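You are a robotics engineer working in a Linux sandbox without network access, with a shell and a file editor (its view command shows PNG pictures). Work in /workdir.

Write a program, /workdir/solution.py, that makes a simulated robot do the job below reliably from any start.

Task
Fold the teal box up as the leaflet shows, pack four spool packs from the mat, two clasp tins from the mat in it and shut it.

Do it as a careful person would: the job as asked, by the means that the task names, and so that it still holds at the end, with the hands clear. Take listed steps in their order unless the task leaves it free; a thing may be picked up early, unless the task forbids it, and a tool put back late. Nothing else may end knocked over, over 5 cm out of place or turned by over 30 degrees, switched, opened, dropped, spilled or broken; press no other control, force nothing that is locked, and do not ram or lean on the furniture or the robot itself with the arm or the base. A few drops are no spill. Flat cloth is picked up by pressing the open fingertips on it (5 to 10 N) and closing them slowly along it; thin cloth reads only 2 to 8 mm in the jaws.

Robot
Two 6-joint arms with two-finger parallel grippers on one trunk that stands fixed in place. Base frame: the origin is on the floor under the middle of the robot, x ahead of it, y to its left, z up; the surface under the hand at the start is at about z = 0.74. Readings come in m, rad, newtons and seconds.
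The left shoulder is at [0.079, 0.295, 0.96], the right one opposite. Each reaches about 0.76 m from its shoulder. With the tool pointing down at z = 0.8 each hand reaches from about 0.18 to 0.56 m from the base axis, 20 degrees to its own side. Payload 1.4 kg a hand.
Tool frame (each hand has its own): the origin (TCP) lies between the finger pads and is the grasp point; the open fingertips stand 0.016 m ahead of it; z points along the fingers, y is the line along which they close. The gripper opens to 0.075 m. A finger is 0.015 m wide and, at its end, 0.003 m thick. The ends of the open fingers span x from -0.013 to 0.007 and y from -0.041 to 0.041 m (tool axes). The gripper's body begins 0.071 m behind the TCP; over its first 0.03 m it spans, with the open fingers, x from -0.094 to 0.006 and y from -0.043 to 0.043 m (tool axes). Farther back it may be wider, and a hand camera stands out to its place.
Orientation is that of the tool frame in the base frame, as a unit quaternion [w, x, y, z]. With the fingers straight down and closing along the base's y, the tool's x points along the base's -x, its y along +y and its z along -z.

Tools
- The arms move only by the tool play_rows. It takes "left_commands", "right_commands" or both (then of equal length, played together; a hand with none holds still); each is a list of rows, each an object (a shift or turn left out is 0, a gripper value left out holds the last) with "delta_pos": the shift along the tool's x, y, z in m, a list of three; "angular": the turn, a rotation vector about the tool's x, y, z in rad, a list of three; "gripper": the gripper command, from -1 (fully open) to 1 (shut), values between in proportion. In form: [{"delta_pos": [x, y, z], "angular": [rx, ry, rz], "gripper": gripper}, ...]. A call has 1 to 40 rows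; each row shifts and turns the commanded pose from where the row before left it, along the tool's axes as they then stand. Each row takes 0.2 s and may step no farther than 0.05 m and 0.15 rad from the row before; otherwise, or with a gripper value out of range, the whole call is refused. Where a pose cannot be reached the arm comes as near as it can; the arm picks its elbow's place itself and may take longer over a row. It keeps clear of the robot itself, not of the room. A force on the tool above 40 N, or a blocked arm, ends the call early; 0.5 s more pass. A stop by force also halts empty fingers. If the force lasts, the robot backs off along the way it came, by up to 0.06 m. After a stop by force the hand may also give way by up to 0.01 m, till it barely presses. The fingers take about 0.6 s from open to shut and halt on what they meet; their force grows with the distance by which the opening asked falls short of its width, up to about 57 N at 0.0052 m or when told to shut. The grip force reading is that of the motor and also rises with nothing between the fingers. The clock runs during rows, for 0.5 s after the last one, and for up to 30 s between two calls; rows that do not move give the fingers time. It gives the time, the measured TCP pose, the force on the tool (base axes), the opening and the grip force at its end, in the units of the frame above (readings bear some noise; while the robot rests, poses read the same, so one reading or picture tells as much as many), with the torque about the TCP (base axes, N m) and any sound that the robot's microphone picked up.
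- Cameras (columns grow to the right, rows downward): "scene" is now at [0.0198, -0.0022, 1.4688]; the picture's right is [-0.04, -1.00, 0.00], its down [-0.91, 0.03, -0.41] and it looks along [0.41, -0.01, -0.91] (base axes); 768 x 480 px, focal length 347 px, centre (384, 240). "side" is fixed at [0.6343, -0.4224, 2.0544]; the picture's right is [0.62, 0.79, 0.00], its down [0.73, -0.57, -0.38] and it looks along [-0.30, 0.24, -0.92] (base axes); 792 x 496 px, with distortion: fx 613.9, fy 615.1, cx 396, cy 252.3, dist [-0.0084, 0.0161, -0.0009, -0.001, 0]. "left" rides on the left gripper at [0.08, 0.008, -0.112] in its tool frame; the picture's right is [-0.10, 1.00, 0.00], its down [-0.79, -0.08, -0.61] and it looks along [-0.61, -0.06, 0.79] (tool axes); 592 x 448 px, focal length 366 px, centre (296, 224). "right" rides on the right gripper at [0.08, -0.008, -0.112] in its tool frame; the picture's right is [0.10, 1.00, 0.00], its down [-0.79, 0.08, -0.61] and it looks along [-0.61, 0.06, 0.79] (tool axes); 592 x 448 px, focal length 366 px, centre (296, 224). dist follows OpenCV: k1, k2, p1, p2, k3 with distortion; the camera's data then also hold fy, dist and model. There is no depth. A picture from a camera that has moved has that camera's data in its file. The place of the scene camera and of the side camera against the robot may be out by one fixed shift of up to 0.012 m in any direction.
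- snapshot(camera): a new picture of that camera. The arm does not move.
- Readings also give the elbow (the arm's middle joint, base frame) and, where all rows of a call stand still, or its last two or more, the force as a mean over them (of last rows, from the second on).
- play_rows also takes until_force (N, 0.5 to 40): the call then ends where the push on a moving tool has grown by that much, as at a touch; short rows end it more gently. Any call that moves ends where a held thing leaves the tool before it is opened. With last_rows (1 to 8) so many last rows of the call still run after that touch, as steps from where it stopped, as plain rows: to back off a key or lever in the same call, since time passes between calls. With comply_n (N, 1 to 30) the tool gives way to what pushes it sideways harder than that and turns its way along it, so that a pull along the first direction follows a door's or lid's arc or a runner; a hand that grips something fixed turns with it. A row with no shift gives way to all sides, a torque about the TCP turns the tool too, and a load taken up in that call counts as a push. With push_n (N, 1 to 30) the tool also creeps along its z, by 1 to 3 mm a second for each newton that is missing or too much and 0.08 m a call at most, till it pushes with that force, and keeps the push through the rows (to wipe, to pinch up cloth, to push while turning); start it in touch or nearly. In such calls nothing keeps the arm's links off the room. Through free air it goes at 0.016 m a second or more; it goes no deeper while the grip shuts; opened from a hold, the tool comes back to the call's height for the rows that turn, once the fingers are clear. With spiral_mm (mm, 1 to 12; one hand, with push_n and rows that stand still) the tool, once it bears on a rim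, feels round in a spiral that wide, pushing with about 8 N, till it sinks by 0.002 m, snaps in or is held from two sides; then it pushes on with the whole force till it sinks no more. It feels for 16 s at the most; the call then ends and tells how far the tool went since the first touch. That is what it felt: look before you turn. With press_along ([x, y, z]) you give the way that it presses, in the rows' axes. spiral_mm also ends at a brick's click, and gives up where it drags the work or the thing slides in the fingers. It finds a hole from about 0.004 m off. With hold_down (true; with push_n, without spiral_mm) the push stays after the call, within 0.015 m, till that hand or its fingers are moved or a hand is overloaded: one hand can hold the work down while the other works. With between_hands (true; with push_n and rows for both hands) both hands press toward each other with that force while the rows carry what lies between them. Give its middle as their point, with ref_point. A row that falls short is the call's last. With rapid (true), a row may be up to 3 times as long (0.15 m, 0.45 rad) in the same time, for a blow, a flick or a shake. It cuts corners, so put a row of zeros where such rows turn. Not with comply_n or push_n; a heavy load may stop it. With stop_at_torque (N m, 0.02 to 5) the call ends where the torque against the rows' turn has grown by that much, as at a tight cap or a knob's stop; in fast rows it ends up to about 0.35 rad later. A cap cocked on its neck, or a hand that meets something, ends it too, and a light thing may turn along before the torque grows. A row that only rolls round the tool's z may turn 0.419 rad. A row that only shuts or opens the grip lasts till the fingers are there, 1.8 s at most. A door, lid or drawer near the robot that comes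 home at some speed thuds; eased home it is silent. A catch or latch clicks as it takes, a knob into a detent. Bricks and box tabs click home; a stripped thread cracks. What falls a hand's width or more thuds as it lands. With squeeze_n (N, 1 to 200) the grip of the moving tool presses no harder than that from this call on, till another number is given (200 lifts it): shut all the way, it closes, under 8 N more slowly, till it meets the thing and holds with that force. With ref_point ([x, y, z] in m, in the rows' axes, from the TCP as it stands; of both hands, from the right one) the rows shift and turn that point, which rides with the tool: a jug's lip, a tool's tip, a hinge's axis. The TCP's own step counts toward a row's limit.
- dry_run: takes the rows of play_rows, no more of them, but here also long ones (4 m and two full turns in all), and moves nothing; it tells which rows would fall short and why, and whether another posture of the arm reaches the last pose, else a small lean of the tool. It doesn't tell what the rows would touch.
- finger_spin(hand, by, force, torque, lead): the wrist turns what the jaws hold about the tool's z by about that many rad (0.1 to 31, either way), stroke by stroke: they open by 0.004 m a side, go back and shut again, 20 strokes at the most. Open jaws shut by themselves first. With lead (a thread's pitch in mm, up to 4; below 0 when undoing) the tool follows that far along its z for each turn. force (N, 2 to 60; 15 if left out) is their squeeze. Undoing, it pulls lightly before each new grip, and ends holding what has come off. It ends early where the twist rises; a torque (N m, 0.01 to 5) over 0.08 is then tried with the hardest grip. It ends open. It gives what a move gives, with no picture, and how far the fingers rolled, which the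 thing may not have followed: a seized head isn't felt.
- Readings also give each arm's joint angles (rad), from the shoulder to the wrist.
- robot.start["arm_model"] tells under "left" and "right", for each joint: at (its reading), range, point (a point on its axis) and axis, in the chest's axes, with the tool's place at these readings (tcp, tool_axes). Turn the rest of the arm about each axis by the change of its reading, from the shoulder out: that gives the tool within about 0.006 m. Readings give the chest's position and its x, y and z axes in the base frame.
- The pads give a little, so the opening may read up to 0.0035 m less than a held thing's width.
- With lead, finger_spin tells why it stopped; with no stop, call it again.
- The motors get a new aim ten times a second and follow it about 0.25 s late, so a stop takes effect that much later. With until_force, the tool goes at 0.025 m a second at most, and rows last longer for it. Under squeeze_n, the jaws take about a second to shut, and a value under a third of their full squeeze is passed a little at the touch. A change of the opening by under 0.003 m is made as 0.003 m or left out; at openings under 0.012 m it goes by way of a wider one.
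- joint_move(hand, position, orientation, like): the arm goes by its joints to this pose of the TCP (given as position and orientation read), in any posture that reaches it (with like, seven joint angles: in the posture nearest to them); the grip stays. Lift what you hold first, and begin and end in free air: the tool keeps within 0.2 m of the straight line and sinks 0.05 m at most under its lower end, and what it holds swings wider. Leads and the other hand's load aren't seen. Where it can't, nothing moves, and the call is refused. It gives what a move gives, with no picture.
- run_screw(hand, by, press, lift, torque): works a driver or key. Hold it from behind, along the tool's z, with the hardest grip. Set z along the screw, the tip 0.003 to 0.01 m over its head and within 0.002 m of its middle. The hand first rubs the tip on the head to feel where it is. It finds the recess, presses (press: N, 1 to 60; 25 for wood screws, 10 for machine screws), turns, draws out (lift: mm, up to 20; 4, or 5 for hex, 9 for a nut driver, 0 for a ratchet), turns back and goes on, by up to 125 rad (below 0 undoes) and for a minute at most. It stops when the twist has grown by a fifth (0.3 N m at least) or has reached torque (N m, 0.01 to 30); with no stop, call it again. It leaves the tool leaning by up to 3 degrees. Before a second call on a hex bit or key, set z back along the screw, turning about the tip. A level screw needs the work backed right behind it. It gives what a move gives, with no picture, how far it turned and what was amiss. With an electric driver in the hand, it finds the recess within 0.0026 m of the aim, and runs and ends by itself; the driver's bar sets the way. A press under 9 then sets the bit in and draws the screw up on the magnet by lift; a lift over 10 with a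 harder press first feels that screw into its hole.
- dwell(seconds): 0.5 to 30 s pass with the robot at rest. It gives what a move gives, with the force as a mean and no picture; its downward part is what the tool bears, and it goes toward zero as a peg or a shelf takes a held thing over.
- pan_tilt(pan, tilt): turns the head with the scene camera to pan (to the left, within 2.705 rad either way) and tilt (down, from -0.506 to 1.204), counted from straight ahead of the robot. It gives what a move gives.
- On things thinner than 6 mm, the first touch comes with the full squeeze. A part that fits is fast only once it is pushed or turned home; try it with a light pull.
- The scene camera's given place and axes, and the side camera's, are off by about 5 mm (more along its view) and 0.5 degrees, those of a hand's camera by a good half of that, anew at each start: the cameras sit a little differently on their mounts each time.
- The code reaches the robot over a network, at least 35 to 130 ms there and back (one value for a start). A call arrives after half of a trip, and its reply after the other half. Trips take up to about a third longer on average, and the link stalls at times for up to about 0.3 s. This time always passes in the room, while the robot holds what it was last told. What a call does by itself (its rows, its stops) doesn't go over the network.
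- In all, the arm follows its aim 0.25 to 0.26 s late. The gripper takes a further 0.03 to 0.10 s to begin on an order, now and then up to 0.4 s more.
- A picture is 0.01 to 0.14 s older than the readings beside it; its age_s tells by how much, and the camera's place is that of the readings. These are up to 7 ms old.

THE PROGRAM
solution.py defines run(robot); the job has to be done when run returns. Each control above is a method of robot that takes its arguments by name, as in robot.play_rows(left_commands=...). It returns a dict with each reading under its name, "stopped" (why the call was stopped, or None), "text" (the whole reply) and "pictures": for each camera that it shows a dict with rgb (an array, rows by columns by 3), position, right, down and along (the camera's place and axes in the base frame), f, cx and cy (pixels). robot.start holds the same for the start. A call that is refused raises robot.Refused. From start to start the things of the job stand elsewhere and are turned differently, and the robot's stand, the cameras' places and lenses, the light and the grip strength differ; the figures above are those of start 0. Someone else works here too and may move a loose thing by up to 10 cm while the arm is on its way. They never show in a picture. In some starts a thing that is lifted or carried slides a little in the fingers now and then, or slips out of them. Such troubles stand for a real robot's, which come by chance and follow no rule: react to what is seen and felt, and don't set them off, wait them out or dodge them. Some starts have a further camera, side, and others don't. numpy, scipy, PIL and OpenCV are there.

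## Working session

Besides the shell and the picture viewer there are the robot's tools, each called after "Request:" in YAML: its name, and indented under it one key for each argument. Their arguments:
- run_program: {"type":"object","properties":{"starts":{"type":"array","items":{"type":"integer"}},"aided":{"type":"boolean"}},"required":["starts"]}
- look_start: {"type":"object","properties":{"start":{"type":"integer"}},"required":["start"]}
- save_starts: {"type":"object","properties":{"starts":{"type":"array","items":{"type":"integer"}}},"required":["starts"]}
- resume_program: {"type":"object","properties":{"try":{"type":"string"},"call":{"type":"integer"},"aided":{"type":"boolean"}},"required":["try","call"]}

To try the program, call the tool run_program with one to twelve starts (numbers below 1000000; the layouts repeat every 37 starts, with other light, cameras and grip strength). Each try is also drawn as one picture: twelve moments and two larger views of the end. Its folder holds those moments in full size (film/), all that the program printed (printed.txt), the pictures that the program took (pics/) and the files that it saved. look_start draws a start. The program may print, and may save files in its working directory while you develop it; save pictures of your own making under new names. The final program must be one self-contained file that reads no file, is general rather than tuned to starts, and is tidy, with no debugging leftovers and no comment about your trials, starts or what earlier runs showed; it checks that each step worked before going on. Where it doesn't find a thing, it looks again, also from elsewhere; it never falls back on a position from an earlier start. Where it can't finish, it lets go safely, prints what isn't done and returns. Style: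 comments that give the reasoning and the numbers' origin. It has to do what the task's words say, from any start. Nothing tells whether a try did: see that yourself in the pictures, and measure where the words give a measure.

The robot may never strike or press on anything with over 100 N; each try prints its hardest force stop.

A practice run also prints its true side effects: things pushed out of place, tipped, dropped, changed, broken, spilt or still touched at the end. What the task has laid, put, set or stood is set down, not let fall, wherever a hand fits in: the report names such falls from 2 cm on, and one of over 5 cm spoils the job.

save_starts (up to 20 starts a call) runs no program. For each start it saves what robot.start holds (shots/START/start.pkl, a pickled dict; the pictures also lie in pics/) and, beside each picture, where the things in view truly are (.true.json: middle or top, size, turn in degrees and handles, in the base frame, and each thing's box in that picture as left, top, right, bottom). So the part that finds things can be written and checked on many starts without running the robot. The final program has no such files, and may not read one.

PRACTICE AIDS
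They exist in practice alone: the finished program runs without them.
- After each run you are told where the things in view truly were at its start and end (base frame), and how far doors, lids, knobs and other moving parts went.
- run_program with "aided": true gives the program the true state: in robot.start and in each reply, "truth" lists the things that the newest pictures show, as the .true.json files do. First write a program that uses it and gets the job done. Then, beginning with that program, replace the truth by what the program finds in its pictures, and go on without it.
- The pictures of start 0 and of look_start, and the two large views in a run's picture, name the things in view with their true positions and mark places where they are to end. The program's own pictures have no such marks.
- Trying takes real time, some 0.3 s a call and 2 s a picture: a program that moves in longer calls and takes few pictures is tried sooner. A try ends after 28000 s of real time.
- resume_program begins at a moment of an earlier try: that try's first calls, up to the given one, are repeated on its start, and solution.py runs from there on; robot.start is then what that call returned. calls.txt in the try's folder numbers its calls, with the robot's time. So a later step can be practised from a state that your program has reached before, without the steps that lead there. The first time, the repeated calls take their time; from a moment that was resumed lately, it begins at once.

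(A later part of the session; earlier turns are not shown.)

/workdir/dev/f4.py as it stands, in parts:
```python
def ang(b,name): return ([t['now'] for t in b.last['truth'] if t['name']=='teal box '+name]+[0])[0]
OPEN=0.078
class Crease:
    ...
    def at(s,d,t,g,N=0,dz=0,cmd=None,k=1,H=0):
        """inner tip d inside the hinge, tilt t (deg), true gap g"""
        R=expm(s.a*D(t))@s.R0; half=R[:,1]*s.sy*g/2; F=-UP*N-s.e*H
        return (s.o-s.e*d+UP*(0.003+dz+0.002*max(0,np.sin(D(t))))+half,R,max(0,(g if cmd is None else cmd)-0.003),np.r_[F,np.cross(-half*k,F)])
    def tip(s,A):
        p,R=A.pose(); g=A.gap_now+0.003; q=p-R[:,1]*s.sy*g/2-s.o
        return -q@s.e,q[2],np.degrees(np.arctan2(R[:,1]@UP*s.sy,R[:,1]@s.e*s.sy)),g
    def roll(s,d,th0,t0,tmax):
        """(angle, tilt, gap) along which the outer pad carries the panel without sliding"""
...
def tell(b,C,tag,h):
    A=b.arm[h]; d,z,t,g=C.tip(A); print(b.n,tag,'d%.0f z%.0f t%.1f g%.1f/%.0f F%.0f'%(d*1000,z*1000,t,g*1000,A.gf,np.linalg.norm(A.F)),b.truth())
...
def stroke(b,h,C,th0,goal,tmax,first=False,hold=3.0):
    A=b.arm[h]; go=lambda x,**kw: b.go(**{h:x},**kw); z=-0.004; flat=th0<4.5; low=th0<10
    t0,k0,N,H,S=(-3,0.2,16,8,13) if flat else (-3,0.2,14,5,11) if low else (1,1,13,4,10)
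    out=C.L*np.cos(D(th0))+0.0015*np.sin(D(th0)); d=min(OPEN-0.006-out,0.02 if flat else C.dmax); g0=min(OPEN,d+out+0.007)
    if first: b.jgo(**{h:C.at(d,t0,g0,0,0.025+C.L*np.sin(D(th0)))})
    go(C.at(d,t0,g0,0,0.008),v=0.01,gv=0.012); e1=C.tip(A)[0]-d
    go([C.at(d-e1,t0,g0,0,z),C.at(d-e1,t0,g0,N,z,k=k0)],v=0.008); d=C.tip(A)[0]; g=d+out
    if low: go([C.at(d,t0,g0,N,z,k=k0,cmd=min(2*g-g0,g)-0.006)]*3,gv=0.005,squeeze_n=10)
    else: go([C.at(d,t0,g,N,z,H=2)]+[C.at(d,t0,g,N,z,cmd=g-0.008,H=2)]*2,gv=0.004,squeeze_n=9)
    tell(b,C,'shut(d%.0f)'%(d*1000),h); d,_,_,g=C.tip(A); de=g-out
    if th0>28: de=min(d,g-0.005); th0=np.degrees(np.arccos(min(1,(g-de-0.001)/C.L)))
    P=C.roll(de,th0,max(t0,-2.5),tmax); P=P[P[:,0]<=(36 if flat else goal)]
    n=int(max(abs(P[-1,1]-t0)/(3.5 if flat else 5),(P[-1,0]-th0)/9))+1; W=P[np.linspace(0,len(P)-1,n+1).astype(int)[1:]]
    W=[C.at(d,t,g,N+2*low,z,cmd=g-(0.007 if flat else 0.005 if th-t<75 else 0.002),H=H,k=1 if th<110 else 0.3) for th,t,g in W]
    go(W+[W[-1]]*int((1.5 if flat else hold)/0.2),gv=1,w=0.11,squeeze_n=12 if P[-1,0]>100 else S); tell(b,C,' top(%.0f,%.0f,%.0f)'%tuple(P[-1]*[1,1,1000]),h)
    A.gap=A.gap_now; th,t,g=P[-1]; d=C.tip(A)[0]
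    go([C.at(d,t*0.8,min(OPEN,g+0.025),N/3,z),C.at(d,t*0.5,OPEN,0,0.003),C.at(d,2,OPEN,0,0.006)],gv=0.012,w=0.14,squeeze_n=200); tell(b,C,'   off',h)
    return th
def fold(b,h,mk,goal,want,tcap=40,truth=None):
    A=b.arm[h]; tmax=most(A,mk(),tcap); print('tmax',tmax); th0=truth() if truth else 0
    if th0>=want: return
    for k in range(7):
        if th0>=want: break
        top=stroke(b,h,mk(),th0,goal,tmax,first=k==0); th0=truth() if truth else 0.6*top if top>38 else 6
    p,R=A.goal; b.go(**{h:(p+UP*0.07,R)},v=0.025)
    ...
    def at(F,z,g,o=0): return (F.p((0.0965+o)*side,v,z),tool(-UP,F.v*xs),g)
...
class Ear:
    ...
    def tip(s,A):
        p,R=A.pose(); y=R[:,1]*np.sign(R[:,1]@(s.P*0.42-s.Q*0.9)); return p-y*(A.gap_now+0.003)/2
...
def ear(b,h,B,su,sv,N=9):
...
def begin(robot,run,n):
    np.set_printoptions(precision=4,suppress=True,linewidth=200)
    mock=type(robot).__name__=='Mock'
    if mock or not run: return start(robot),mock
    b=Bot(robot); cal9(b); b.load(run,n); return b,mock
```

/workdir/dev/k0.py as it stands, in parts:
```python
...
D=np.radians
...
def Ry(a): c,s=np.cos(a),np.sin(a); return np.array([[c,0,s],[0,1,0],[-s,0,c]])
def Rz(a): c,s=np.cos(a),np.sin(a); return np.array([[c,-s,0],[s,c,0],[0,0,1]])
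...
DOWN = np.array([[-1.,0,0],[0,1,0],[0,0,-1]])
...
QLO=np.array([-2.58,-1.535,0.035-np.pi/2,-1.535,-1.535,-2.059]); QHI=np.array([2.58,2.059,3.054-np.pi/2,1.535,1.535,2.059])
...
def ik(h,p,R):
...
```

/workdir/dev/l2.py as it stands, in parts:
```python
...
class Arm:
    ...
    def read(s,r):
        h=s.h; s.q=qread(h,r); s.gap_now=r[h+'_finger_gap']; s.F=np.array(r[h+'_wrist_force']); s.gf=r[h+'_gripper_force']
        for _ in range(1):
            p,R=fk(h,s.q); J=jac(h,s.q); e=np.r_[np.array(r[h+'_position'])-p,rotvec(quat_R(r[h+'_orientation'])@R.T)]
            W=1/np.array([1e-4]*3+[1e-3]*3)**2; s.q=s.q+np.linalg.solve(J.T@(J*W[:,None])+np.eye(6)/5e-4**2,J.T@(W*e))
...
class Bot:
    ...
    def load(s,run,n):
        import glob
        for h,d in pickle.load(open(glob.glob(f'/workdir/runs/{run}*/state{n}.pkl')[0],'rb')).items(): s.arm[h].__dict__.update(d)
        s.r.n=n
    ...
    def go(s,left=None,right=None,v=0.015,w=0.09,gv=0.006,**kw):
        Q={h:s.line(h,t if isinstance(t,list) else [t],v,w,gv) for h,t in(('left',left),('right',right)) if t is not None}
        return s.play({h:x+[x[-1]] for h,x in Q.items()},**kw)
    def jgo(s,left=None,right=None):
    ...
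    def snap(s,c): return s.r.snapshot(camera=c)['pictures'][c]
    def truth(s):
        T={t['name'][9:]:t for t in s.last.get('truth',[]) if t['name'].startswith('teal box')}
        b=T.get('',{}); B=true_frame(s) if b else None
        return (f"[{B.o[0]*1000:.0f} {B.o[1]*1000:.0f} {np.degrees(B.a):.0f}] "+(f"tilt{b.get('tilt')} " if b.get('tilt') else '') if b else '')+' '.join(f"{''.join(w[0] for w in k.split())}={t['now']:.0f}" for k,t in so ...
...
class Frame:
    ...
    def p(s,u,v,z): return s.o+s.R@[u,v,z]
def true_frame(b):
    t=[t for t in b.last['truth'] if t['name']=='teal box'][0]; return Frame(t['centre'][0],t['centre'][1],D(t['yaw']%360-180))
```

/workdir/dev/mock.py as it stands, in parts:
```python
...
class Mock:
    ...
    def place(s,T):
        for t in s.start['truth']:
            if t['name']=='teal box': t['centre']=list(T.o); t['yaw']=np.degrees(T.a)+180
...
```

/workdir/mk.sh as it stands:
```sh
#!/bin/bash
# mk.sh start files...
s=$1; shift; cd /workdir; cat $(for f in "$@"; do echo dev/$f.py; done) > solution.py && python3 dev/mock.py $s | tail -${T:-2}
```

```bash
cd /workdir
cat > dev/e23.py <<'E'
def lift(b,h,C,N,seq,k=0.2,snap=False):
    A=b.arm[h]; go=lambda x,**kw: b.go(**{h:x},**kw); z=-0.004; t0=-3; out=C.L; d=0.017; g0=min(OPEN,d+out+0.006); print('--',N)
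    b.jgo(**{h:C.at(d,t0,g0,0,0.03)})
    go(C.at(d,t0,g0,0,0.008),v=0.01,gv=0.012); e1=C.tip(A)[0]-d
    go([C.at(d-e1,t0,g0,0,z),C.at(d-e1,t0,g0,N,z,k=k)],v=0.008); d=C.tip(A)[0]; g=d+out
    go([C.at(d,t0,g0,N,z,k=k,cmd=2*g-g0-0.006)]*3,gv=0.005,squeeze_n=10); tell(b,C,'shut',h)
    d,_,_,g=C.tip(A); P=C.roll(g-out,0,-2.5,40); cmd=g-0.012
    for i,S,H in seq:
        th,t,g=P[min(i,len(P)-1)]
        go(C.at(d,t,g,N,z,cmd=cmd,H=H),gv=1,w=0.11,squeeze_n=S); tell(b,C,' (%.0f,%.0f) S%.0f'%(th,t,S),h)
        if snap: b.snap('right')
        if A.gap_now+0.003<g-0.008: break
    A.gap=A.gap_now; go([C.at(d,t*0.8,OPEN,N/2,z),C.at(d,2,OPEN,2,z/2),C.at(d,2,OPEN,0,0.006),C.at(d,2,OPEN,0,0.04)],gv=0.012,w=0.14,squeeze_n=200)
def run(robot):
    b,mock=begin(robot,'042',44); h='right'
    if mock: b.r.r.place(Frame(0.36,-0.15,0))
    def far(l=0): B=true_frame(b); return Crease(B.p(0.0965,-0.05,0),B.u,B.v,0.053,l)
    lift(b,h,far(),16,[(9,8,1),(9,6,1),(9,4,1),(9,3,1),(9,2,1),(9,1,1)])
    lift(b,h,far(),16,[(7,8,1),(7,13,1),(7,17,1),(7,22,1)])
    lift(b,h,far(),16,[(i,9,2) for i in(6,10,12,14,16,18,20,22,24,27,30)],snap=True)
E
./mk.sh 9 k0 l2 f4 e23
```

```text
21  (6,3) S9 d2 z-0 t2.6 g46.0/0 F1 [360 -150 0] 
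calls 20
```

Request:
resume_program:
  try: "042_start9"
  call: 44
  aided: true

```text
start 9: the program ran to its end; ended at 164 s after 41 calls; force stops 0; side effects: none; picture: runs/047_start9/film.png
truly, at the start (base frame, m): teal box middle [0.397, -0.143, 0.741], turned -173.0 degrees; spool pack middle [0.456, 0.171, 0.759], turned -85.0 degrees; teal box inside top [0.397, -0.145, 0.743], turned -173.0 degrees; spool pack middle [0.368, 0.173, 0.759], turned -96.0 degrees; spool pack middle [0.371, 0.267, 0.759], turned -87.0 degrees; spool pack middle [0.459, 0.265, 0.759], turned -93.0 degrees; clasp tin middle [0.544, 0.169, 0.756], turned -91.0 degrees; clasp tin middle [0.547, 0.263, 0.756], turned -91.0 degrees; teal box right front ear middle [0.262, -0.046, 0.741], turned to -0.0 degrees (shut 90.0, open 0.0); teal box wall top middle [0.38, -0.001, 0.741], turned to -0.0 degrees (shut 90.0, open 0.0); teal box front wall middle [0.384, -0.03, 0.741], turned to -0.0 degrees (shut 90.0, open 0.0); teal box inner wall middle [0.377, 0.028, 0.741], turned to -0.0 degrees (shut 90.0, open 0.0); teal box right side middle [0.275, -0.157, 0.741], turned to 0.0 degrees (shut 90.0, open 0.0); mat middle [0.457, 0.218, 0.742], turned -91.0 degrees; teal box right back ear middle [0.288, -0.269, 0.741], turned to 0.0 degrees (shut 90.0, open 0.0); teal box left front ear middle [0.506, -0.017, 0.741], turned to -0.0 degrees (shut 90.0, open 0.0)
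truly, at the end (base frame, m): teal box middle [0.364, -0.15, 0.741], turned 180.0 degrees; spool pack middle [0.456, 0.171, 0.759], turned -85.0 degrees; teal box inside top [0.364, -0.151, 0.743], turned 180.0 degrees; spool pack middle [0.368, 0.173, 0.759], turned -96.0 degrees; spool pack middle [0.371, 0.267, 0.759], turned -87.0 degrees; spool pack middle [0.459, 0.265, 0.759], turned -93.0 degrees; clasp tin middle [0.544, 0.169, 0.756], turned -91.0 degrees; clasp tin middle [0.547, 0.263, 0.756], turned -91.0 degrees; teal box left side middle [0.487, -0.15, 0.744], turned to 5.4 degrees (shut 90.0, open 0.0); teal box left back ear middle [0.486, -0.262, 0.744], turned to 0.2 degrees (shut 90.0, open 0.0); teal box back wall middle [0.363, -0.263, 0.742], turned to 0.1 degrees (shut 90.0, open 0.0); teal box left front ear middle [0.487, -0.037, 0.744], turned to 0.2 degrees (shut 90.0, open 0.0); teal box left lid wing middle [0.476, -0.374, 0.742], turned to 0.0 degrees (shut 90.0, open 0.0); teal box front wall middle [0.364, -0.036, 0.742], turned to 0.3 degrees (shut 90.0, open 0.0); teal box lid middle [0.363, -0.371, 0.742], turned to -0.1 degrees (shut 90.0, open 0.0); teal box right side middle [0.261, -0.149, 0.767], turned to 76.0 degrees (shut 90.0, open 0.0)
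truly, parts that move: teal box right front ear turns from 90 (shut) to 0 (open) degrees: -0 at the start, -0 to -0 on the way, -0 at the end; teal box wall top turns from 90 (shut) to 0 (open) degrees: -0 at the start, -0 to -0 on the way, -0 at the end; teal box front wall turns from 90 (shut) to 0 (open) degrees: -0 at the start, -0 to 0.4 on the way, 0.3 at the end; teal box inner wall turns from 90 (shut) to 0 (open) degrees: -0 at the start, -0 to -0 on the way, -0 at the end; teal box right side turns from 90 (shut) to 0 (open) degrees: 0 at the start, 0 to 76.6 on the way, 76 at the end; teal box right back ear turns from 90 (shut) to 0 (open) degrees: 0 at the start, -0.9 to 0 on the way, -0.9 at the end; teal box left front ear turns from 90 (shut) to 0 (open) degrees: -0 at the start, -0 to 0.2 on the way, 0.2 at the end; teal box lid flap turns from 90 (shut) to 0 (open) degrees: 0 at the start, 0 to 0 on the way, 0 at the end
-- 16
48 shut d12 z3 t-2.2 g68.6/9 F17 [368 -149 0] 
49  (9,4) S8 d11 z4 t5.0 g68.1/8 F17 [368 -149 0] ls=9
50  (9,4) S6 d11 z4 t5.1 g68.1/7 F17 [368 -149 0] ls=9
51  (9,4) S4 d11 z4 t5.1 g68.1/8 F17 [368 -149 0] ls=9
52  (9,4) S3 d6 z3 t5.1 g55.1/0 F16 [367 -149 0] 
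-- 16
57 shut d13 z3 t-2.5 g68.8/9 F16 [367 -149 0] rs=76
58  (7,3) S8 d13 z4 t2.8 g68.6/8 F18 [367 -149 0] ls=7 rs=76
59  (7,3) S13 d13 z4 t2.8 g68.6/8 F17 [367 -149 0] ls=7 rs=76
60  (7,3) S17 d13 z3 t3.1 g68.3/15 F17 [367 -149 0] ls=8 rs=76
61  (7,3) S22 d5 z3 t4.0 g59.3/8 F15 [365 -150 0] ls=7 rs=76
-- 16
66 shut d11 z3 t-1.7 g66.8/12 F18 [366 -149 0] ls=2 rs=76
67  (6,2) S9 d11 z3 t2.7 g66.8/11 F18 [366 -149 0] ls=7 rs=76
69  (10,5) S9 d11 z3 t5.7 g66.6/10 F17 [366 -149 0] ls=11 rs=76
71  (12,7) S9 d11 z3 t7.5 g66.4/9 F17 [366 -149 0] ls=13 rs=76
73  (14,9) S9 d10 z3 t9.0 g66.1/8 F16 [366 -149 0] ls=15 rs=76
75  (16,10) S9 d10 z3 t10.7 g65.9/8 F17 [366 -149 0] ls=17 rs=76
77  (18,12) S9 d10 z3 t12.3 g65.9/7 F15 [366 -149 0] ls=19 rs=76
79  (20,13) S9 d10 z4 t13.8 g65.7/7 F15 [366 -149 0] ls=20 rs=76
81  (22,15) S9 d9 z4 t15.4 g65.7/5 F15 [366 -149 0] ls=22 rs=76
83  (24,17) S9 d6 z4 t17.0 g54.0/0 F13 [364 -150 0] ls=5 rs=76
```

```bash
cd /workdir
python3 - <<'E'
s=open('dev/f4.py').read()
s=s.replace("(-3,0.2,16,8,13) if flat else (-3,0.2,14,5,11) if low else (1,1,13,4,10)","(-3,0.2,16,2,15) if flat else (-3,0.2,14,3,13) if low else (1,1,13,4,12)")
s=s.replace("0.02 if flat else C.dmax","0.016 if flat else C.dmax").replace("gv=0.005,squeeze_n=10)","gv=0.005,squeeze_n=S)").replace("(36 if flat else goal)","(28 if flat else goal)").replace("(1.5 if flat else hold)","(2 if flat else hold)").replace("N+2*low","N")
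open('dev/f4.py','w').write(s)
E
cat > dev/e23.py <<'E'
def run(robot):
    b,mock=begin(robot,'042',44); h='right'
    if mock: b.r.r.place(Frame(0.36,-0.15,0))
    T=lambda n:None if mock else lambda:ang(b,n)
    def far(l=0): B=true_frame(b); return Crease(B.p(0.0965,-0.05,0),B.u,B.v,0.053,l)
    def fw(l=0): B=true_frame(b); return Crease(B.p(0.092,-0.235,0),B.u,B.v,0.0447,l)
    def flap(l=0): B=true_frame(b); return Crease(B.p(0,-0.303,0),-B.v,-B.u,0.0443,l)
    fold(b,'right',far,136,70,truth=T('left side'))
    fold(b,'right',fw,160,88,truth=T('left lid wing'))
    fold(b,'right',flap,165,92,truth=T('lid flap'))
    for su,sv in((1,-1),(1,1)): ear(b,'right',true_frame(b),su,sv)
E
T=80 ./mk.sh 9 k0 l2 f4 e23 | grep 'top\|tmax\|calls'
```

```text
tmax 40
9  top(28,24,55) d3 z1 t23.7 g48.1/0 F1 [360 -150 0] 
14  top(52,39,56) d7 z2 t39.4 g50.8/0 F1 [360 -150 0] 
19  top(134,40,17) d21 z1 t40.0 g15.4/0 F1 [360 -150 0] 
tmax 40
26  top(28,23,47) d3 z1 t22.9 g39.8/0 F1 [360 -150 0] 
31  top(61,40,53) d16 z2 t39.8 g47.6/0 F1 [360 -150 0] 
36  top(160,40,14) d31 z1 t40.0 g12.1/0 F1 [360 -150 0] 
tmax 40
43  top(28,22,48) d4 z1 t22.3 g40.6/0 F1 [360 -150 0] 
48  top(60,40,52) d16 z2 t39.8 g46.5/0 F1 [360 -150 0] 
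53  top(164,40,12) d32 z1 t40.1 g9.9/0 F1 [360 -150 0] 
calls 65
```

Request:
resume_program:
  try: "042_start9"
  call: 44
  aided: true

```text
start 9: the program ran to its end; ended at 473 s after 123 calls; force stops 0; side effects: none; picture: runs/048_start9/film.png
truly, at the start (base frame, m): teal box middle [0.397, -0.143, 0.741], turned -173.0 degrees; spool pack middle [0.456, 0.171, 0.759], turned -85.0 degrees; teal box inside top [0.397, -0.145, 0.743], turned -173.0 degrees; spool pack middle [0.368, 0.173, 0.759], turned -96.0 degrees; spool pack middle [0.371, 0.267, 0.759], turned -87.0 degrees; spool pack middle [0.459, 0.265, 0.759], turned -93.0 degrees; clasp tin middle [0.544, 0.169, 0.756], turned -91.0 degrees; clasp tin middle [0.547, 0.263, 0.756], turned -91.0 degrees; teal box right front ear middle [0.262, -0.046, 0.741], turned to -0.0 degrees (shut 90.0, open 0.0); teal box wall top middle [0.38, -0.001, 0.741], turned to -0.0 degrees (shut 90.0, open 0.0); teal box front wall middle [0.384, -0.03, 0.741], turned to -0.0 degrees (shut 90.0, open 0.0); teal box inner wall middle [0.377, 0.028, 0.741], turned to -0.0 degrees (shut 90.0, open 0.0); teal box right side middle [0.275, -0.157, 0.741], turned to 0.0 degrees (shut 90.0, open 0.0); mat middle [0.457, 0.218, 0.742], turned -91.0 degrees; teal box right back ear middle [0.288, -0.269, 0.741], turned to 0.0 degrees (shut 90.0, open 0.0); teal box left front ear middle [0.506, -0.017, 0.741], turned to -0.0 degrees (shut 90.0, open 0.0)
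truly, at the end (base frame, m): teal box middle [0.307, -0.068, 0.741], turned 168.0 degrees; spool pack middle [0.456, 0.173, 0.759], turned -86.0 degrees; teal box inside top [0.307, -0.07, 0.743], turned 168.0 degrees; spool pack middle [0.368, 0.175, 0.759], turned -97.0 degrees; spool pack middle [0.371, 0.269, 0.759], turned -88.0 degrees; spool pack middle [0.459, 0.267, 0.759], turned -94.0 degrees; clasp tin middle [0.544, 0.17, 0.756], turned -92.0 degrees; clasp tin middle [0.547, 0.264, 0.756], turned -92.0 degrees; teal box left front ear middle [0.451, 0.016, 0.744], turned to 0.1 degrees (shut 90.0, open 0.0); teal box front wall middle [0.331, 0.043, 0.742], turned to 0.2 degrees (shut 90.0, open 0.0); teal box wall top middle [0.338, 0.072, 0.742], turned to -0.0 degrees (shut 90.0, open 0.0); teal box left side middle [0.428, -0.094, 0.744], turned to 6.4 degrees (shut 90.0, open 0.0); teal box inner wall middle [0.344, 0.101, 0.742], turned to -0.0 degrees (shut 90.0, open 0.0); teal box right front ear middle [0.23, 0.064, 0.767], turned to -0.7 degrees (shut 90.0, open 0.0); teal box right side middle [0.206, -0.046, 0.767], turned to 74.7 degrees (shut 90.0, open 0.0); teal box left back ear middle [0.404, -0.204, 0.744], turned to 0.1 degrees (shut 90.0, open 0.0)
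truly, parts that move: teal box right front ear turns from 90 (shut) to 0 (open) degrees: -0 at the start, -0.8 to -0 on the way, -0.7 at the end; teal box wall top turns from 90 (shut) to 0 (open) degrees: -0 at the start, -0.1 to -0 on the way, -0 at the end; teal box front wall turns from 90 (shut) to 0 (open) degrees: -0 at the start, -0 to 0.3 on the way, 0.2 at the end; teal box inner wall turns from 90 (shut) to 0 (open) degrees: -0 at the start, -0 to -0 on the way, -0 at the end; teal box right side turns from 90 (shut) to 0 (open) degrees: 0 at the start, 0 to 76.6 on the way, 74.7 at the end; teal box right back ear turns from 90 (shut) to 0 (open) degrees: 0 at the start, -0.9 to 0 on the way, -0.7 at the end; teal box left front ear turns from 90 (shut) to 0 (open) degrees: -0 at the start, -0 to 0.2 on the way, 0.1 at the end; teal box lid flap turns from 90 (shut) to 0 (open) degrees: 0 at the start, 0 to 1.2 on the way, 0.3 at the end
110 shut(d28) d25 z4 t1.6 g69.7/10 F15 [321 -132 -8] llw=18 ls=6
111  top(80,40,55) d26 z3 t40.3 g48.1/2 F15 [312 -127 -11] llw=51 ls=6
112    off d27 z9 t2.1 g77.8/0 F8 [312 -127 -11] llw=26 ls=6
115 shut(d30) d27 z4 t2.0 g69.0/6 F15 [311 -127 -11] llw=27 ls=6
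116  top(92,40,49) d28 z4 t40.3 g43.9/2 F12 [302 -121 -14] llw=69 ls=6
117    off d27 z10 t2.5 g76.3/0 F6 [302 -121 -14] llw=30 ls=6
tmax 40
122 shut(d17) d16 z3 t-4.1 g62.4/14 F15 [302 -121 -14] llw=30 rs=75
123  top(28,17,61) d22 z3 t14.4 g52.3/0 F7 [305 -110 -14] llw=30 rs=75
124    off d22 z19 t1.7 g78.0/0 F6 [305 -107 -14] llw=30 rs=75
127 shut(d16) d16 z3 t-4.5 g61.5/10 F16 [305 -107 -14] llw=30 rs=75
128  top(27,17,60) d21 z3 t14.9 g52.3/0 F8 [308 -97 -13] llw=30 rs=75
129    off d21 z20 t1.8 g78.0/0 F5 [308 -93 -13] llw=30 rs=75
132 shut(d18) d17 z3 t-4.2 g62.6/10 F16 [308 -93 -13] llw=30 rs=75
133  top(27,17,61) d22 z3 t14.7 g52.9/0 F11 [309 -86 -13] llw=30 rs=75
134    off d22 z19 t1.8 g78.0/0 F6 [309 -83 -13] llw=30 rs=75
137 shut(d16) d16 z3 t-4.2 g60.9/11 F15 [309 -83 -13] llw=30 rs=75
138  top(28,17,59) d20 z3 t15.3 g52.9/0 F11 [310 -74 -12] llw=30 rs=75
139    off d21 z19 t1.7 g78.0/0 F5 [310 -72 -12] llw=30 rs=75
142 shut(d15) d6 z3 t-2.6 g54.7/10 F15 [310 -75 -12] llw=30 rs=75
143  top(28,20,53) d11 z3 t17.7 g45.7/0 F10 [311 -66 -12] llw=30 rs=75
144    off d11 z20 t2.1 g78.0/0 F6 [311 -64 -12] llw=30 rs=75
147 shut(d15) d5 z3 t-2.4 g53.8/13 F14 [311 -67 -12] llw=30 rs=75
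148  top(27,20,53) d7 z3 t18.2 g45.7/0 F10 [311 -64 -12] llw=30 rs=75
149    off d9 z19 t1.7 g78.0/0 F6 [311 -63 -12] llw=30 rs=75
152 shut(d15) d6 z3 t-2.5 g54.3/12 F15 [310 -66 -12] llw=30 rs=75
153  top(27,19,53) d8 z3 t17.7 g47.0/0 F10 [311 -62 -11] llw=30 rs=75
154    off d9 z20 t1.8 g78.0/0 F6 [311 -61 -11] llw=30 rs=75
ear 1 -1 1 0.8006908176670333
158 pinned [ 4. -2.  2.] e [-5  0  5] g74.8/0 F [-5 -1  8] [311 -61 -11] llw=30 ls=6
159 swept [  2. -16.   2.] e [ -8 -14   7] g27.1/0 F [-3 -7 10] [311 -66 -12] llw=30 ls=6 rs=75
160 held [ -1. -20.   3.] e [-10 -13   6] g0.0/16 F [-4 -5  8] [308 -69 -12] llw=30 ls=6 rs=75
161 off e [ 0 -1 11] g46.4/0 F [-2  1 -3] [309 -63 -12] llw=30 ls=6 rs=75
ear 1 1 -1 0.01401651327694342
164 pinned [ 1. -1.  3.] e [-3  0  7] g72.6/0 F [-4 -1  9] [309 -63 -12] ls=6
165 swept [8. 8. 4.] e [4 9 9] g27.1/0 F [6 6 4] [311 -61 -12] ls=6 rs=75
166 held [7. 9. 4.] e [3 6 7] g0.0/8 F [6 6 3] [310 -61 -12] ls=6 rs=75
167 off e [-2  3  6] g47.3/0 F [ 0  0 -5] [307 -68 -12] ls=6 rs=75
```

```bash
cd /workdir; head -42 runs/048_start9/printed.txt | grep -v off | cut -c1-100
```

```text
tmax 40
48 shut(d17) d10 z3 t-2.0 g65.3/10 F17 [367 -149 0] 
49  top(28,20,64) d5 z3 t21.1 g56.5/0 F11 [366 -149 0] rs=76
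53 shut(d16) d9 z3 t-2.6 g67.2/12 F18 [371 -149 0] rs=76
54  top(27,18,66) d6 z4 t18.5 g59.5/0 F12 [370 -149 0] ls=3 rs=76
58 shut(d18) d12 z3 t-2.3 g68.8/14 F18 [373 -149 0] ls=3 rs=76
59  top(28,17,67) d9 z4 t17.5 g60.6/0 F12 [372 -149 0] ls=6 rs=76
63 shut(d23) d15 z3 t-1.9 g69.2/8 F15 [372 -149 0] ls=6 rs=76
64  top(60,40,62) d17 z4 t39.2 g57.1/0 F7 [361 -148 -1] ls=6 rs=76
68 shut(d18) d11 z3 t-2.7 g67.9/8 F17 [367 -147 -1] ls=6 rs=76
69  top(59,40,61) d12 z4 t39.6 g56.9/0 F9 [356 -147 -1] ls=6 rs=76
73 shut(d17) d6 z3 t-2.5 g63.3/8 F16 [363 -147 -1] ls=7 rs=76
74  top(56,40,58) d5 z4 t39.9 g51.8/0 F11 [354 -146 -2] ls=6 rs=76
78 shut(d22) d12 z3 t-1.7 g67.2/8 F15 [358 -146 -2] ls=7 rs=76
79  top(58,39,61) d13 z4 t39.4 g56.5/0 F10 [349 -145 -2] ls=6 rs=75
tmax 40
85 shut(d16) d12 z3 t-2.2 g60.9/14 F17 [353 -145 -2] ls=6
86  top(27,17,59) d7 z4 t18.1 g52.5/0 F14 [353 -145 -2] llw=6 ls=6
90 shut(d27) d22 z3 t-2.6 g69.0/15 F19 [355 -145 -1] llw=6 ls=6
91  top(70,39,57) d22 z4 t40.1 g50.7/0 F13 [351 -143 -3] llw=16 ls=6
95 shut(d24) d22 z3 t2.1 g67.0/5 F14 [352 -144 -2] llw=17 ls=6
96  top(75,40,55) d24 z4 t40.3 g48.3/0 F16 [341 -140 -5] llw=16 ls=6
100 shut(d26) d22 z4 t1.8 g67.2/6 F15 [342 -139 -4] llw=18 ls=6
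101  top(75,40,55) d24 z4 t40.3 g49.2/0 F16 [332 -136 -6] llw=17 ls=6
105 shut(d28) d24 z3 t2.4 g67.5/6 F15 [332 -136 -6] llw=20 ls=6
106  top(77,40,54) d27 z4 t40.8 g49.9/0 F19 [321 -132 -8] llw=18 ls=6
110 shut(d28) d25 z4 t1.6 g69.7/10 F15 [321 -132 -8] llw=18 ls=6
111  top(80,40,55) d26 z3 t40.3 g48.1/2 F15 [312 -127 -11] llw=51 ls=6
115 shut(d30) d27 z4 t2.0 g69.0/6 F15 [311 -127 -11] llw=27 ls=6
```

```bash
cd /workdir; tail -1 runs/047_start9/calls.txt; cat > dev/e23.py <<'E'
def tell(b,C,tag,h):
    A=b.arm[h]; d,z,t,g=C.tip(A); print(b.n,tag,'d%.1f z%.1f t%.1f g%.1f/%.0f H%.0f N%.0f'%(d*1000,z*1000,t,g*1000,A.gf,A.F@C.e,A.F[2]),b.truth())
def lift(b,h,C,th0,N,S,H,step=7,tmax=40):
    A=b.arm[h]; go=lambda x,**kw: b.go(**{h:x},**kw); z=-0.004; t0=-3; out=C.L*np.cos(D(th0)); d=OPEN-0.006-out; g0=OPEN; k=0.2; print('--',N)
    b.jgo(**{h:C.at(d,t0,g0,0,0.03)})
    go(C.at(d,t0,g0,0,0.008),v=0.01,gv=0.012); e1=C.tip(A)[0]-d
    go([C.at(d-e1,t0,g0,0,z),C.at(d-e1,t0,g0,N,z,k=k)],v=0.008); d=C.tip(A)[0]; g=d+out
    go([C.at(d,t0,g0,N,z,k=k,cmd=2*g-g0-0.006)]*3,gv=0.005,squeeze_n=S); tell(b,C,'shut',h)
    d,_,_,g=C.tip(A); P=C.roll(g-out,th0,-2.5,tmax)
    for th,t,g in P[step::step]:
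        go(C.at(d,t,g,N,z,cmd=g-0.015,H=H),gv=1,w=0.06,squeeze_n=S); tell(b,C,' (%.0f,%.0f,%.1f)'%(th,t,g*1000),h)
        if A.gap_now+0.003<g-0.012: break
    A.gap=A.gap_now; go([C.at(d,t*0.8,OPEN,N/2,z),C.at(d,2,OPEN,2,z/2),C.at(d,2,OPEN,0,0.006),C.at(d,2,OPEN,0,0.04)],gv=0.012,w=0.14,squeeze_n=200); tell(b,C,'off',h)
def run(robot):
    b,mock=begin(robot,'047',85); h='right'
    if mock: b.r.r.place(Frame(0.36,-0.15,0))
    def far(l=0): B=true_frame(b); return Crease(B.p(0.0965,-0.05,0),B.u,B.v,0.053,l)
    lift(b,h,far(),5,16,12,3,step=5)
    lift(b,h,far(),ang(b,'left side'),16,12,3,step=7)
E
./mk.sh 9 k0 l2 f4 e23
```

```text
85 163.5 s play_rows
16 off d9.9 z43.3 t2.0 g78.0/0 H-0 N0 [360 -150 0] 
calls 14
```

Request:
resume_program:
  try: "047_start9"
  call: 85
  aided: true

```text
start 9: the program ran to its end; ended at 194 s after 18 calls; force stops 0; side effects: none; picture: runs/049_start9/film.png
truly, at the start (base frame, m): teal box middle [0.397, -0.143, 0.741], turned -173.0 degrees; spool pack middle [0.456, 0.171, 0.759], turned -85.0 degrees; teal box inside top [0.397, -0.145, 0.743], turned -173.0 degrees; spool pack middle [0.368, 0.173, 0.759], turned -96.0 degrees; spool pack middle [0.371, 0.267, 0.759], turned -87.0 degrees; spool pack middle [0.459, 0.265, 0.759], turned -93.0 degrees; clasp tin middle [0.544, 0.169, 0.756], turned -91.0 degrees; clasp tin middle [0.547, 0.263, 0.756], turned -91.0 degrees; teal box right front ear middle [0.262, -0.046, 0.741], turned to -0.0 degrees (shut 90.0, open 0.0); teal box wall top middle [0.38, -0.001, 0.741], turned to -0.0 degrees (shut 90.0, open 0.0); teal box front wall middle [0.384, -0.03, 0.741], turned to -0.0 degrees (shut 90.0, open 0.0); teal box inner wall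 middle [0.377, 0.028, 0.741], turned to -0.0 degrees (shut 90.0, open 0.0); teal box right side middle [0.275, -0.157, 0.741], turned to 0.0 degrees (shut 90.0, open 0.0); mat middle [0.457, 0.218, 0.742], turned -91.0 degrees; teal box right back ear middle [0.288, -0.269, 0.741], turned to 0.0 degrees (shut 90.0, open 0.0); teal box left front ear middle [0.506, -0.017, 0.741], turned to -0.0 degrees (shut 90.0, open 0.0)
truly, at the end (base frame, m): teal box middle [0.36, -0.149, 0.741], turned 179.0 degrees; spool pack middle [0.456, 0.171, 0.759], turned -85.0 degrees; teal box inside top [0.36, -0.151, 0.743], turned 179.0 degrees; spool pack middle [0.368, 0.173, 0.759], turned -96.0 degrees; spool pack middle [0.371, 0.267, 0.759], turned -87.0 degrees; spool pack middle [0.459, 0.265, 0.759], turned -93.0 degrees; clasp tin middle [0.544, 0.169, 0.756], turned -91.0 degrees; clasp tin middle [0.547, 0.263, 0.756], turned -91.0 degrees; teal box left side middle [0.483, -0.151, 0.746], turned to 9.2 degrees (shut 90.0, open 0.0); teal box left back ear middle [0.481, -0.264, 0.746], turned to 0.1 degrees (shut 90.0, open 0.0); teal box back wall middle [0.358, -0.263, 0.742], turned to 0.1 degrees (shut 90.0, open 0.0); teal box left front ear middle [0.485, -0.039, 0.746], turned to 0.2 degrees (shut 90.0, open 0.0); teal box left lid wing middle [0.469, -0.376, 0.742], turned to 0.0 degrees (shut 90.0, open 0.0); teal box front wall middle [0.362, -0.036, 0.742], turned to 0.3 degrees (shut 90.0, open 0.0); teal box lid middle [0.356, -0.371, 0.742], turned to -0.2 degrees (shut 90.0, open 0.0); teal box right side middle [0.257, -0.148, 0.767], turned to 75.7 degrees (shut 90.0, open 0.0)
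truly, parts that move: teal box right front ear turns from 90 (shut) to 0 (open) degrees: -0 at the start, -0 to -0 on the way, -0 at the end; teal box wall top turns from 90 (shut) to 0 (open) degrees: -0 at the start, -0 to -0 on the way, -0 at the end; teal box front wall turns from 90 (shut) to 0 (open) degrees: -0 at the start, -0 to 0.4 on the way, 0.3 at the end; teal box inner wall turns from 90 (shut) to 0 (open) degrees: -0 at the start, -0 to -0 on the way, -0 at the end; teal box right side turns from 90 (shut) to 0 (open) degrees: 0 at the start, 0 to 76.6 on the way, 75.7 at the end; teal box right back ear turns from 90 (shut) to 0 (open) degrees: 0 at the start, -0.9 to 0 on the way, -0.9 at the end; teal box left front ear turns from 90 (shut) to 0 (open) degrees: -0 at the start, -0 to 0.2 on the way, 0.2 at the end; teal box lid flap turns from 90 (shut) to 0 (open) degrees: 0 at the start, 0 to 0 on the way, 0 at the end
-- 16
89 shut d14.5 z3.4 t-2.0 g69.7/7 H8 N16 [365 -149 0] ls=6 rs=76
90  (10,1,69.5) d16.0 z2.4 t1.7 g69.2/15 H9 N16 [365 -149 0] ls=11 rs=76
91  (15,5,69.2) d14.7 z2.8 t5.6 g68.8/13 H8 N14 [365 -149 0] ls=16 rs=76
92  (20,9,68.8) d14.4 z3.0 t9.3 g68.3/10 H8 N14 [365 -149 0] ls=20 rs=76
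93  (25,13,68.3) d13.6 z3.4 t13.2 g67.9/7 H8 N12 [365 -149 0] ls=26 rs=76
94  (30,17,67.7) d9.6 z3.3 t17.1 g54.9/0 H4 N8 [363 -150 0] ls=10 rs=76
95 off d15.7 z37.8 t1.6 g77.6/0 H-2 N-4 [363 -149 0] ls=10 rs=76
-- 16
99 shut d14.2 z3.5 t-2.4 g70.1/7 H4 N16 [366 -149 0] ls=10 rs=76
100  (17,3,69.6) d15.3 z2.5 t2.9 g69.0/10 H8 N15 [366 -149 0] ls=17 rs=76
101  (24,8,68.9) d7.5 z3.6 t9.1 g60.2/5 H8 N13 [363 -150 -1] ls=22 rs=76
102  (31,13,68.0) d2.4 z3.4 t14.4 g53.8/4 H8 N10 [361 -150 -1] ls=26 rs=76
103 off d16.9 z38.5 t1.4 g77.8/0 H-1 N-3 [360 -149 -1] ls=9 rs=76
```

```bash
cd /workdir
python3 - <<'E'
exec(open('/workdir/dev/k0.py').read())
import json,glob
for tilt in(0,20,30,40,45,50,60):
    o=[]
    for roll in(0,60,90):
        best=0
        for r in np.arange(0.3,0.8,0.005):
            R=Ry(-D(tilt))@DOWN@Rz(D(roll)); p=np.array([0.06+r,0.3,0.743])-R[:,2]*0.016; q=ik('left',p,R)
            if q is not None and q[2]>-0.92 and (q>QLO).all() and (q<QHI).all(): best=r
        o.append(round(best,3))
    print(tilt,o)
for n in range(37):
    th={}
    for f in glob.glob(f'shots/{n}/pics/*.true.json'):
        for t in json.load(open(f))['things']: th.setdefault(t['name'],[]).append(t)
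    b=th['teal box'][0]['centre']; it=np.array([t['centre'] for t in th['spool pack']+th['clasp tin']]); ymin=it[:,1].min()-0.05
    y=ymin-0.115; x=min(b[0],max(0.33,b[0]-0.08))
    print(n,'%.2f %.2f: base %.2f front %.2f lid %.2f flap %.2f'%(x,y,np.hypot(x-0.06-0.03,b[1]+0.04-0.3),np.hypot(x-0.06,y+0.09-0.3),np.hypot(x-0.06,y-0.175-0.3),np.hypot(x-0.06,y-0.22-0.3)),end=' | ' if n%2==0 else '\n')
E
```

```text
0 [np.float64(0.475), np.float64(0.5), np.float64(0.52)]
20 [np.float64(0.57), np.float64(0.59), np.float64(0.61)]
30 [np.float64(0.61), np.float64(0.63), np.float64(0.65)]
40 [np.float64(0.655), np.float64(0.67), np.float64(0.685)]
45 [np.float64(0.675), np.float64(0.685), np.float64(0.7)]
50 [np.float64(0.69), np.float64(0.705), np.float64(0.715)]
60 [np.float64(0.72), np.float64(0.73), np.float64(0.735)]
0 0.33 -0.07: base 0.49 front 0.39 lid 0.60 flap 0.64 | 1 0.35 -0.11: base 0.56 front 0.43 lid 0.65 flap 0.70
2 0.40 -0.02: base 0.49 front 0.41 lid 0.60 flap 0.64 | 3 0.33 -0.05: base 0.52 front 0.38 lid 0.59 flap 0.63
4 0.33 -0.06: base 0.53 front 0.38 lid 0.60 flap 0.64 | 5 0.33 -0.09: base 0.52 front 0.40 lid 0.62 flap 0.67
6 0.35 0.04: base 0.43 front 0.33 lid 0.52 flap 0.56 | 7 0.40 -0.17: base 0.64 front 0.51 lid 0.73 flap 0.77
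8 0.39 0.01: base 0.46 front 0.39 lid 0.57 flap 0.60 | 9 0.33 0.00: base 0.47 front 0.34 lid 0.54 flap 0.58
10 0.33 -0.04: base 0.53 front 0.37 lid 0.58 flap 0.62 | 11 0.33 -0.19: base 0.59 front 0.48 lid 0.72 flap 0.76
12 0.34 -0.09: base 0.51 front 0.41 lid 0.63 flap 0.67 | 13 0.41 -0.11: base 0.60 front 0.47 lid 0.68 flap 0.72
14 0.38 -0.07: base 0.54 front 0.42 lid 0.63 flap 0.67 | 15 0.33 -0.01: base 0.48 front 0.35 lid 0.56 flap 0.60
16 0.45 -0.08: base 0.61 front 0.49 lid 0.68 flap 0.71 | 17 0.40 -0.01: base 0.49 front 0.41 lid 0.59 flap 0.63
18 0.42 -0.02: base 0.49 front 0.42 lid 0.61 flap 0.65 | 19 0.41 -0.11: base 0.58 front 0.47 lid 0.68 flap 0.72
20 0.40 -0.02: base 0.51 front 0.41 lid 0.60 flap 0.64 | 21 0.35 -0.14: base 0.59 front 0.45 lid 0.68 flap 0.72
22 0.40 -0.02: base 0.51 front 0.42 lid 0.60 flap 0.64 | 23 0.35 -0.13: base 0.54 front 0.45 lid 0.67 flap 0.71
24 0.33 -0.06: base 0.48 front 0.38 lid 0.60 flap 0.64 | 25 0.35 0.01: base 0.48 front 0.35 lid 0.55 flap 0.59
26 0.41 -0.17: base 0.64 front 0.51 lid 0.73 flap 0.77 | 27 0.45 -0.06: base 0.60 front 0.48 lid 0.66 flap 0.70
28 0.33 -0.01: base 0.46 front 0.35 lid 0.56 flap 0.60 | 29 0.45 -0.03: base 0.52 front 0.46 lid 0.64 flap 0.67
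30 0.39 -0.13: base 0.56 front 0.47 lid 0.68 flap 0.72 | 31 0.33 -0.07: base 0.51 front 0.39 lid 0.61 flap 0.65
32 0.33 -0.10: base 0.58 front 0.41 lid 0.63 flap 0.67 | 33 0.33 -0.10: base 0.58 front 0.41 lid 0.64 flap 0.68
34 0.43 -0.09: base 0.58 front 0.47 lid 0.67 flap 0.71 | 35 0.36 -0.17: base 0.59 front 0.49 lid 0.71 flap 0.75
36 0.33 -0.03: base 0.52 front 0.36 lid 0.58 flap 0.62 | 
```

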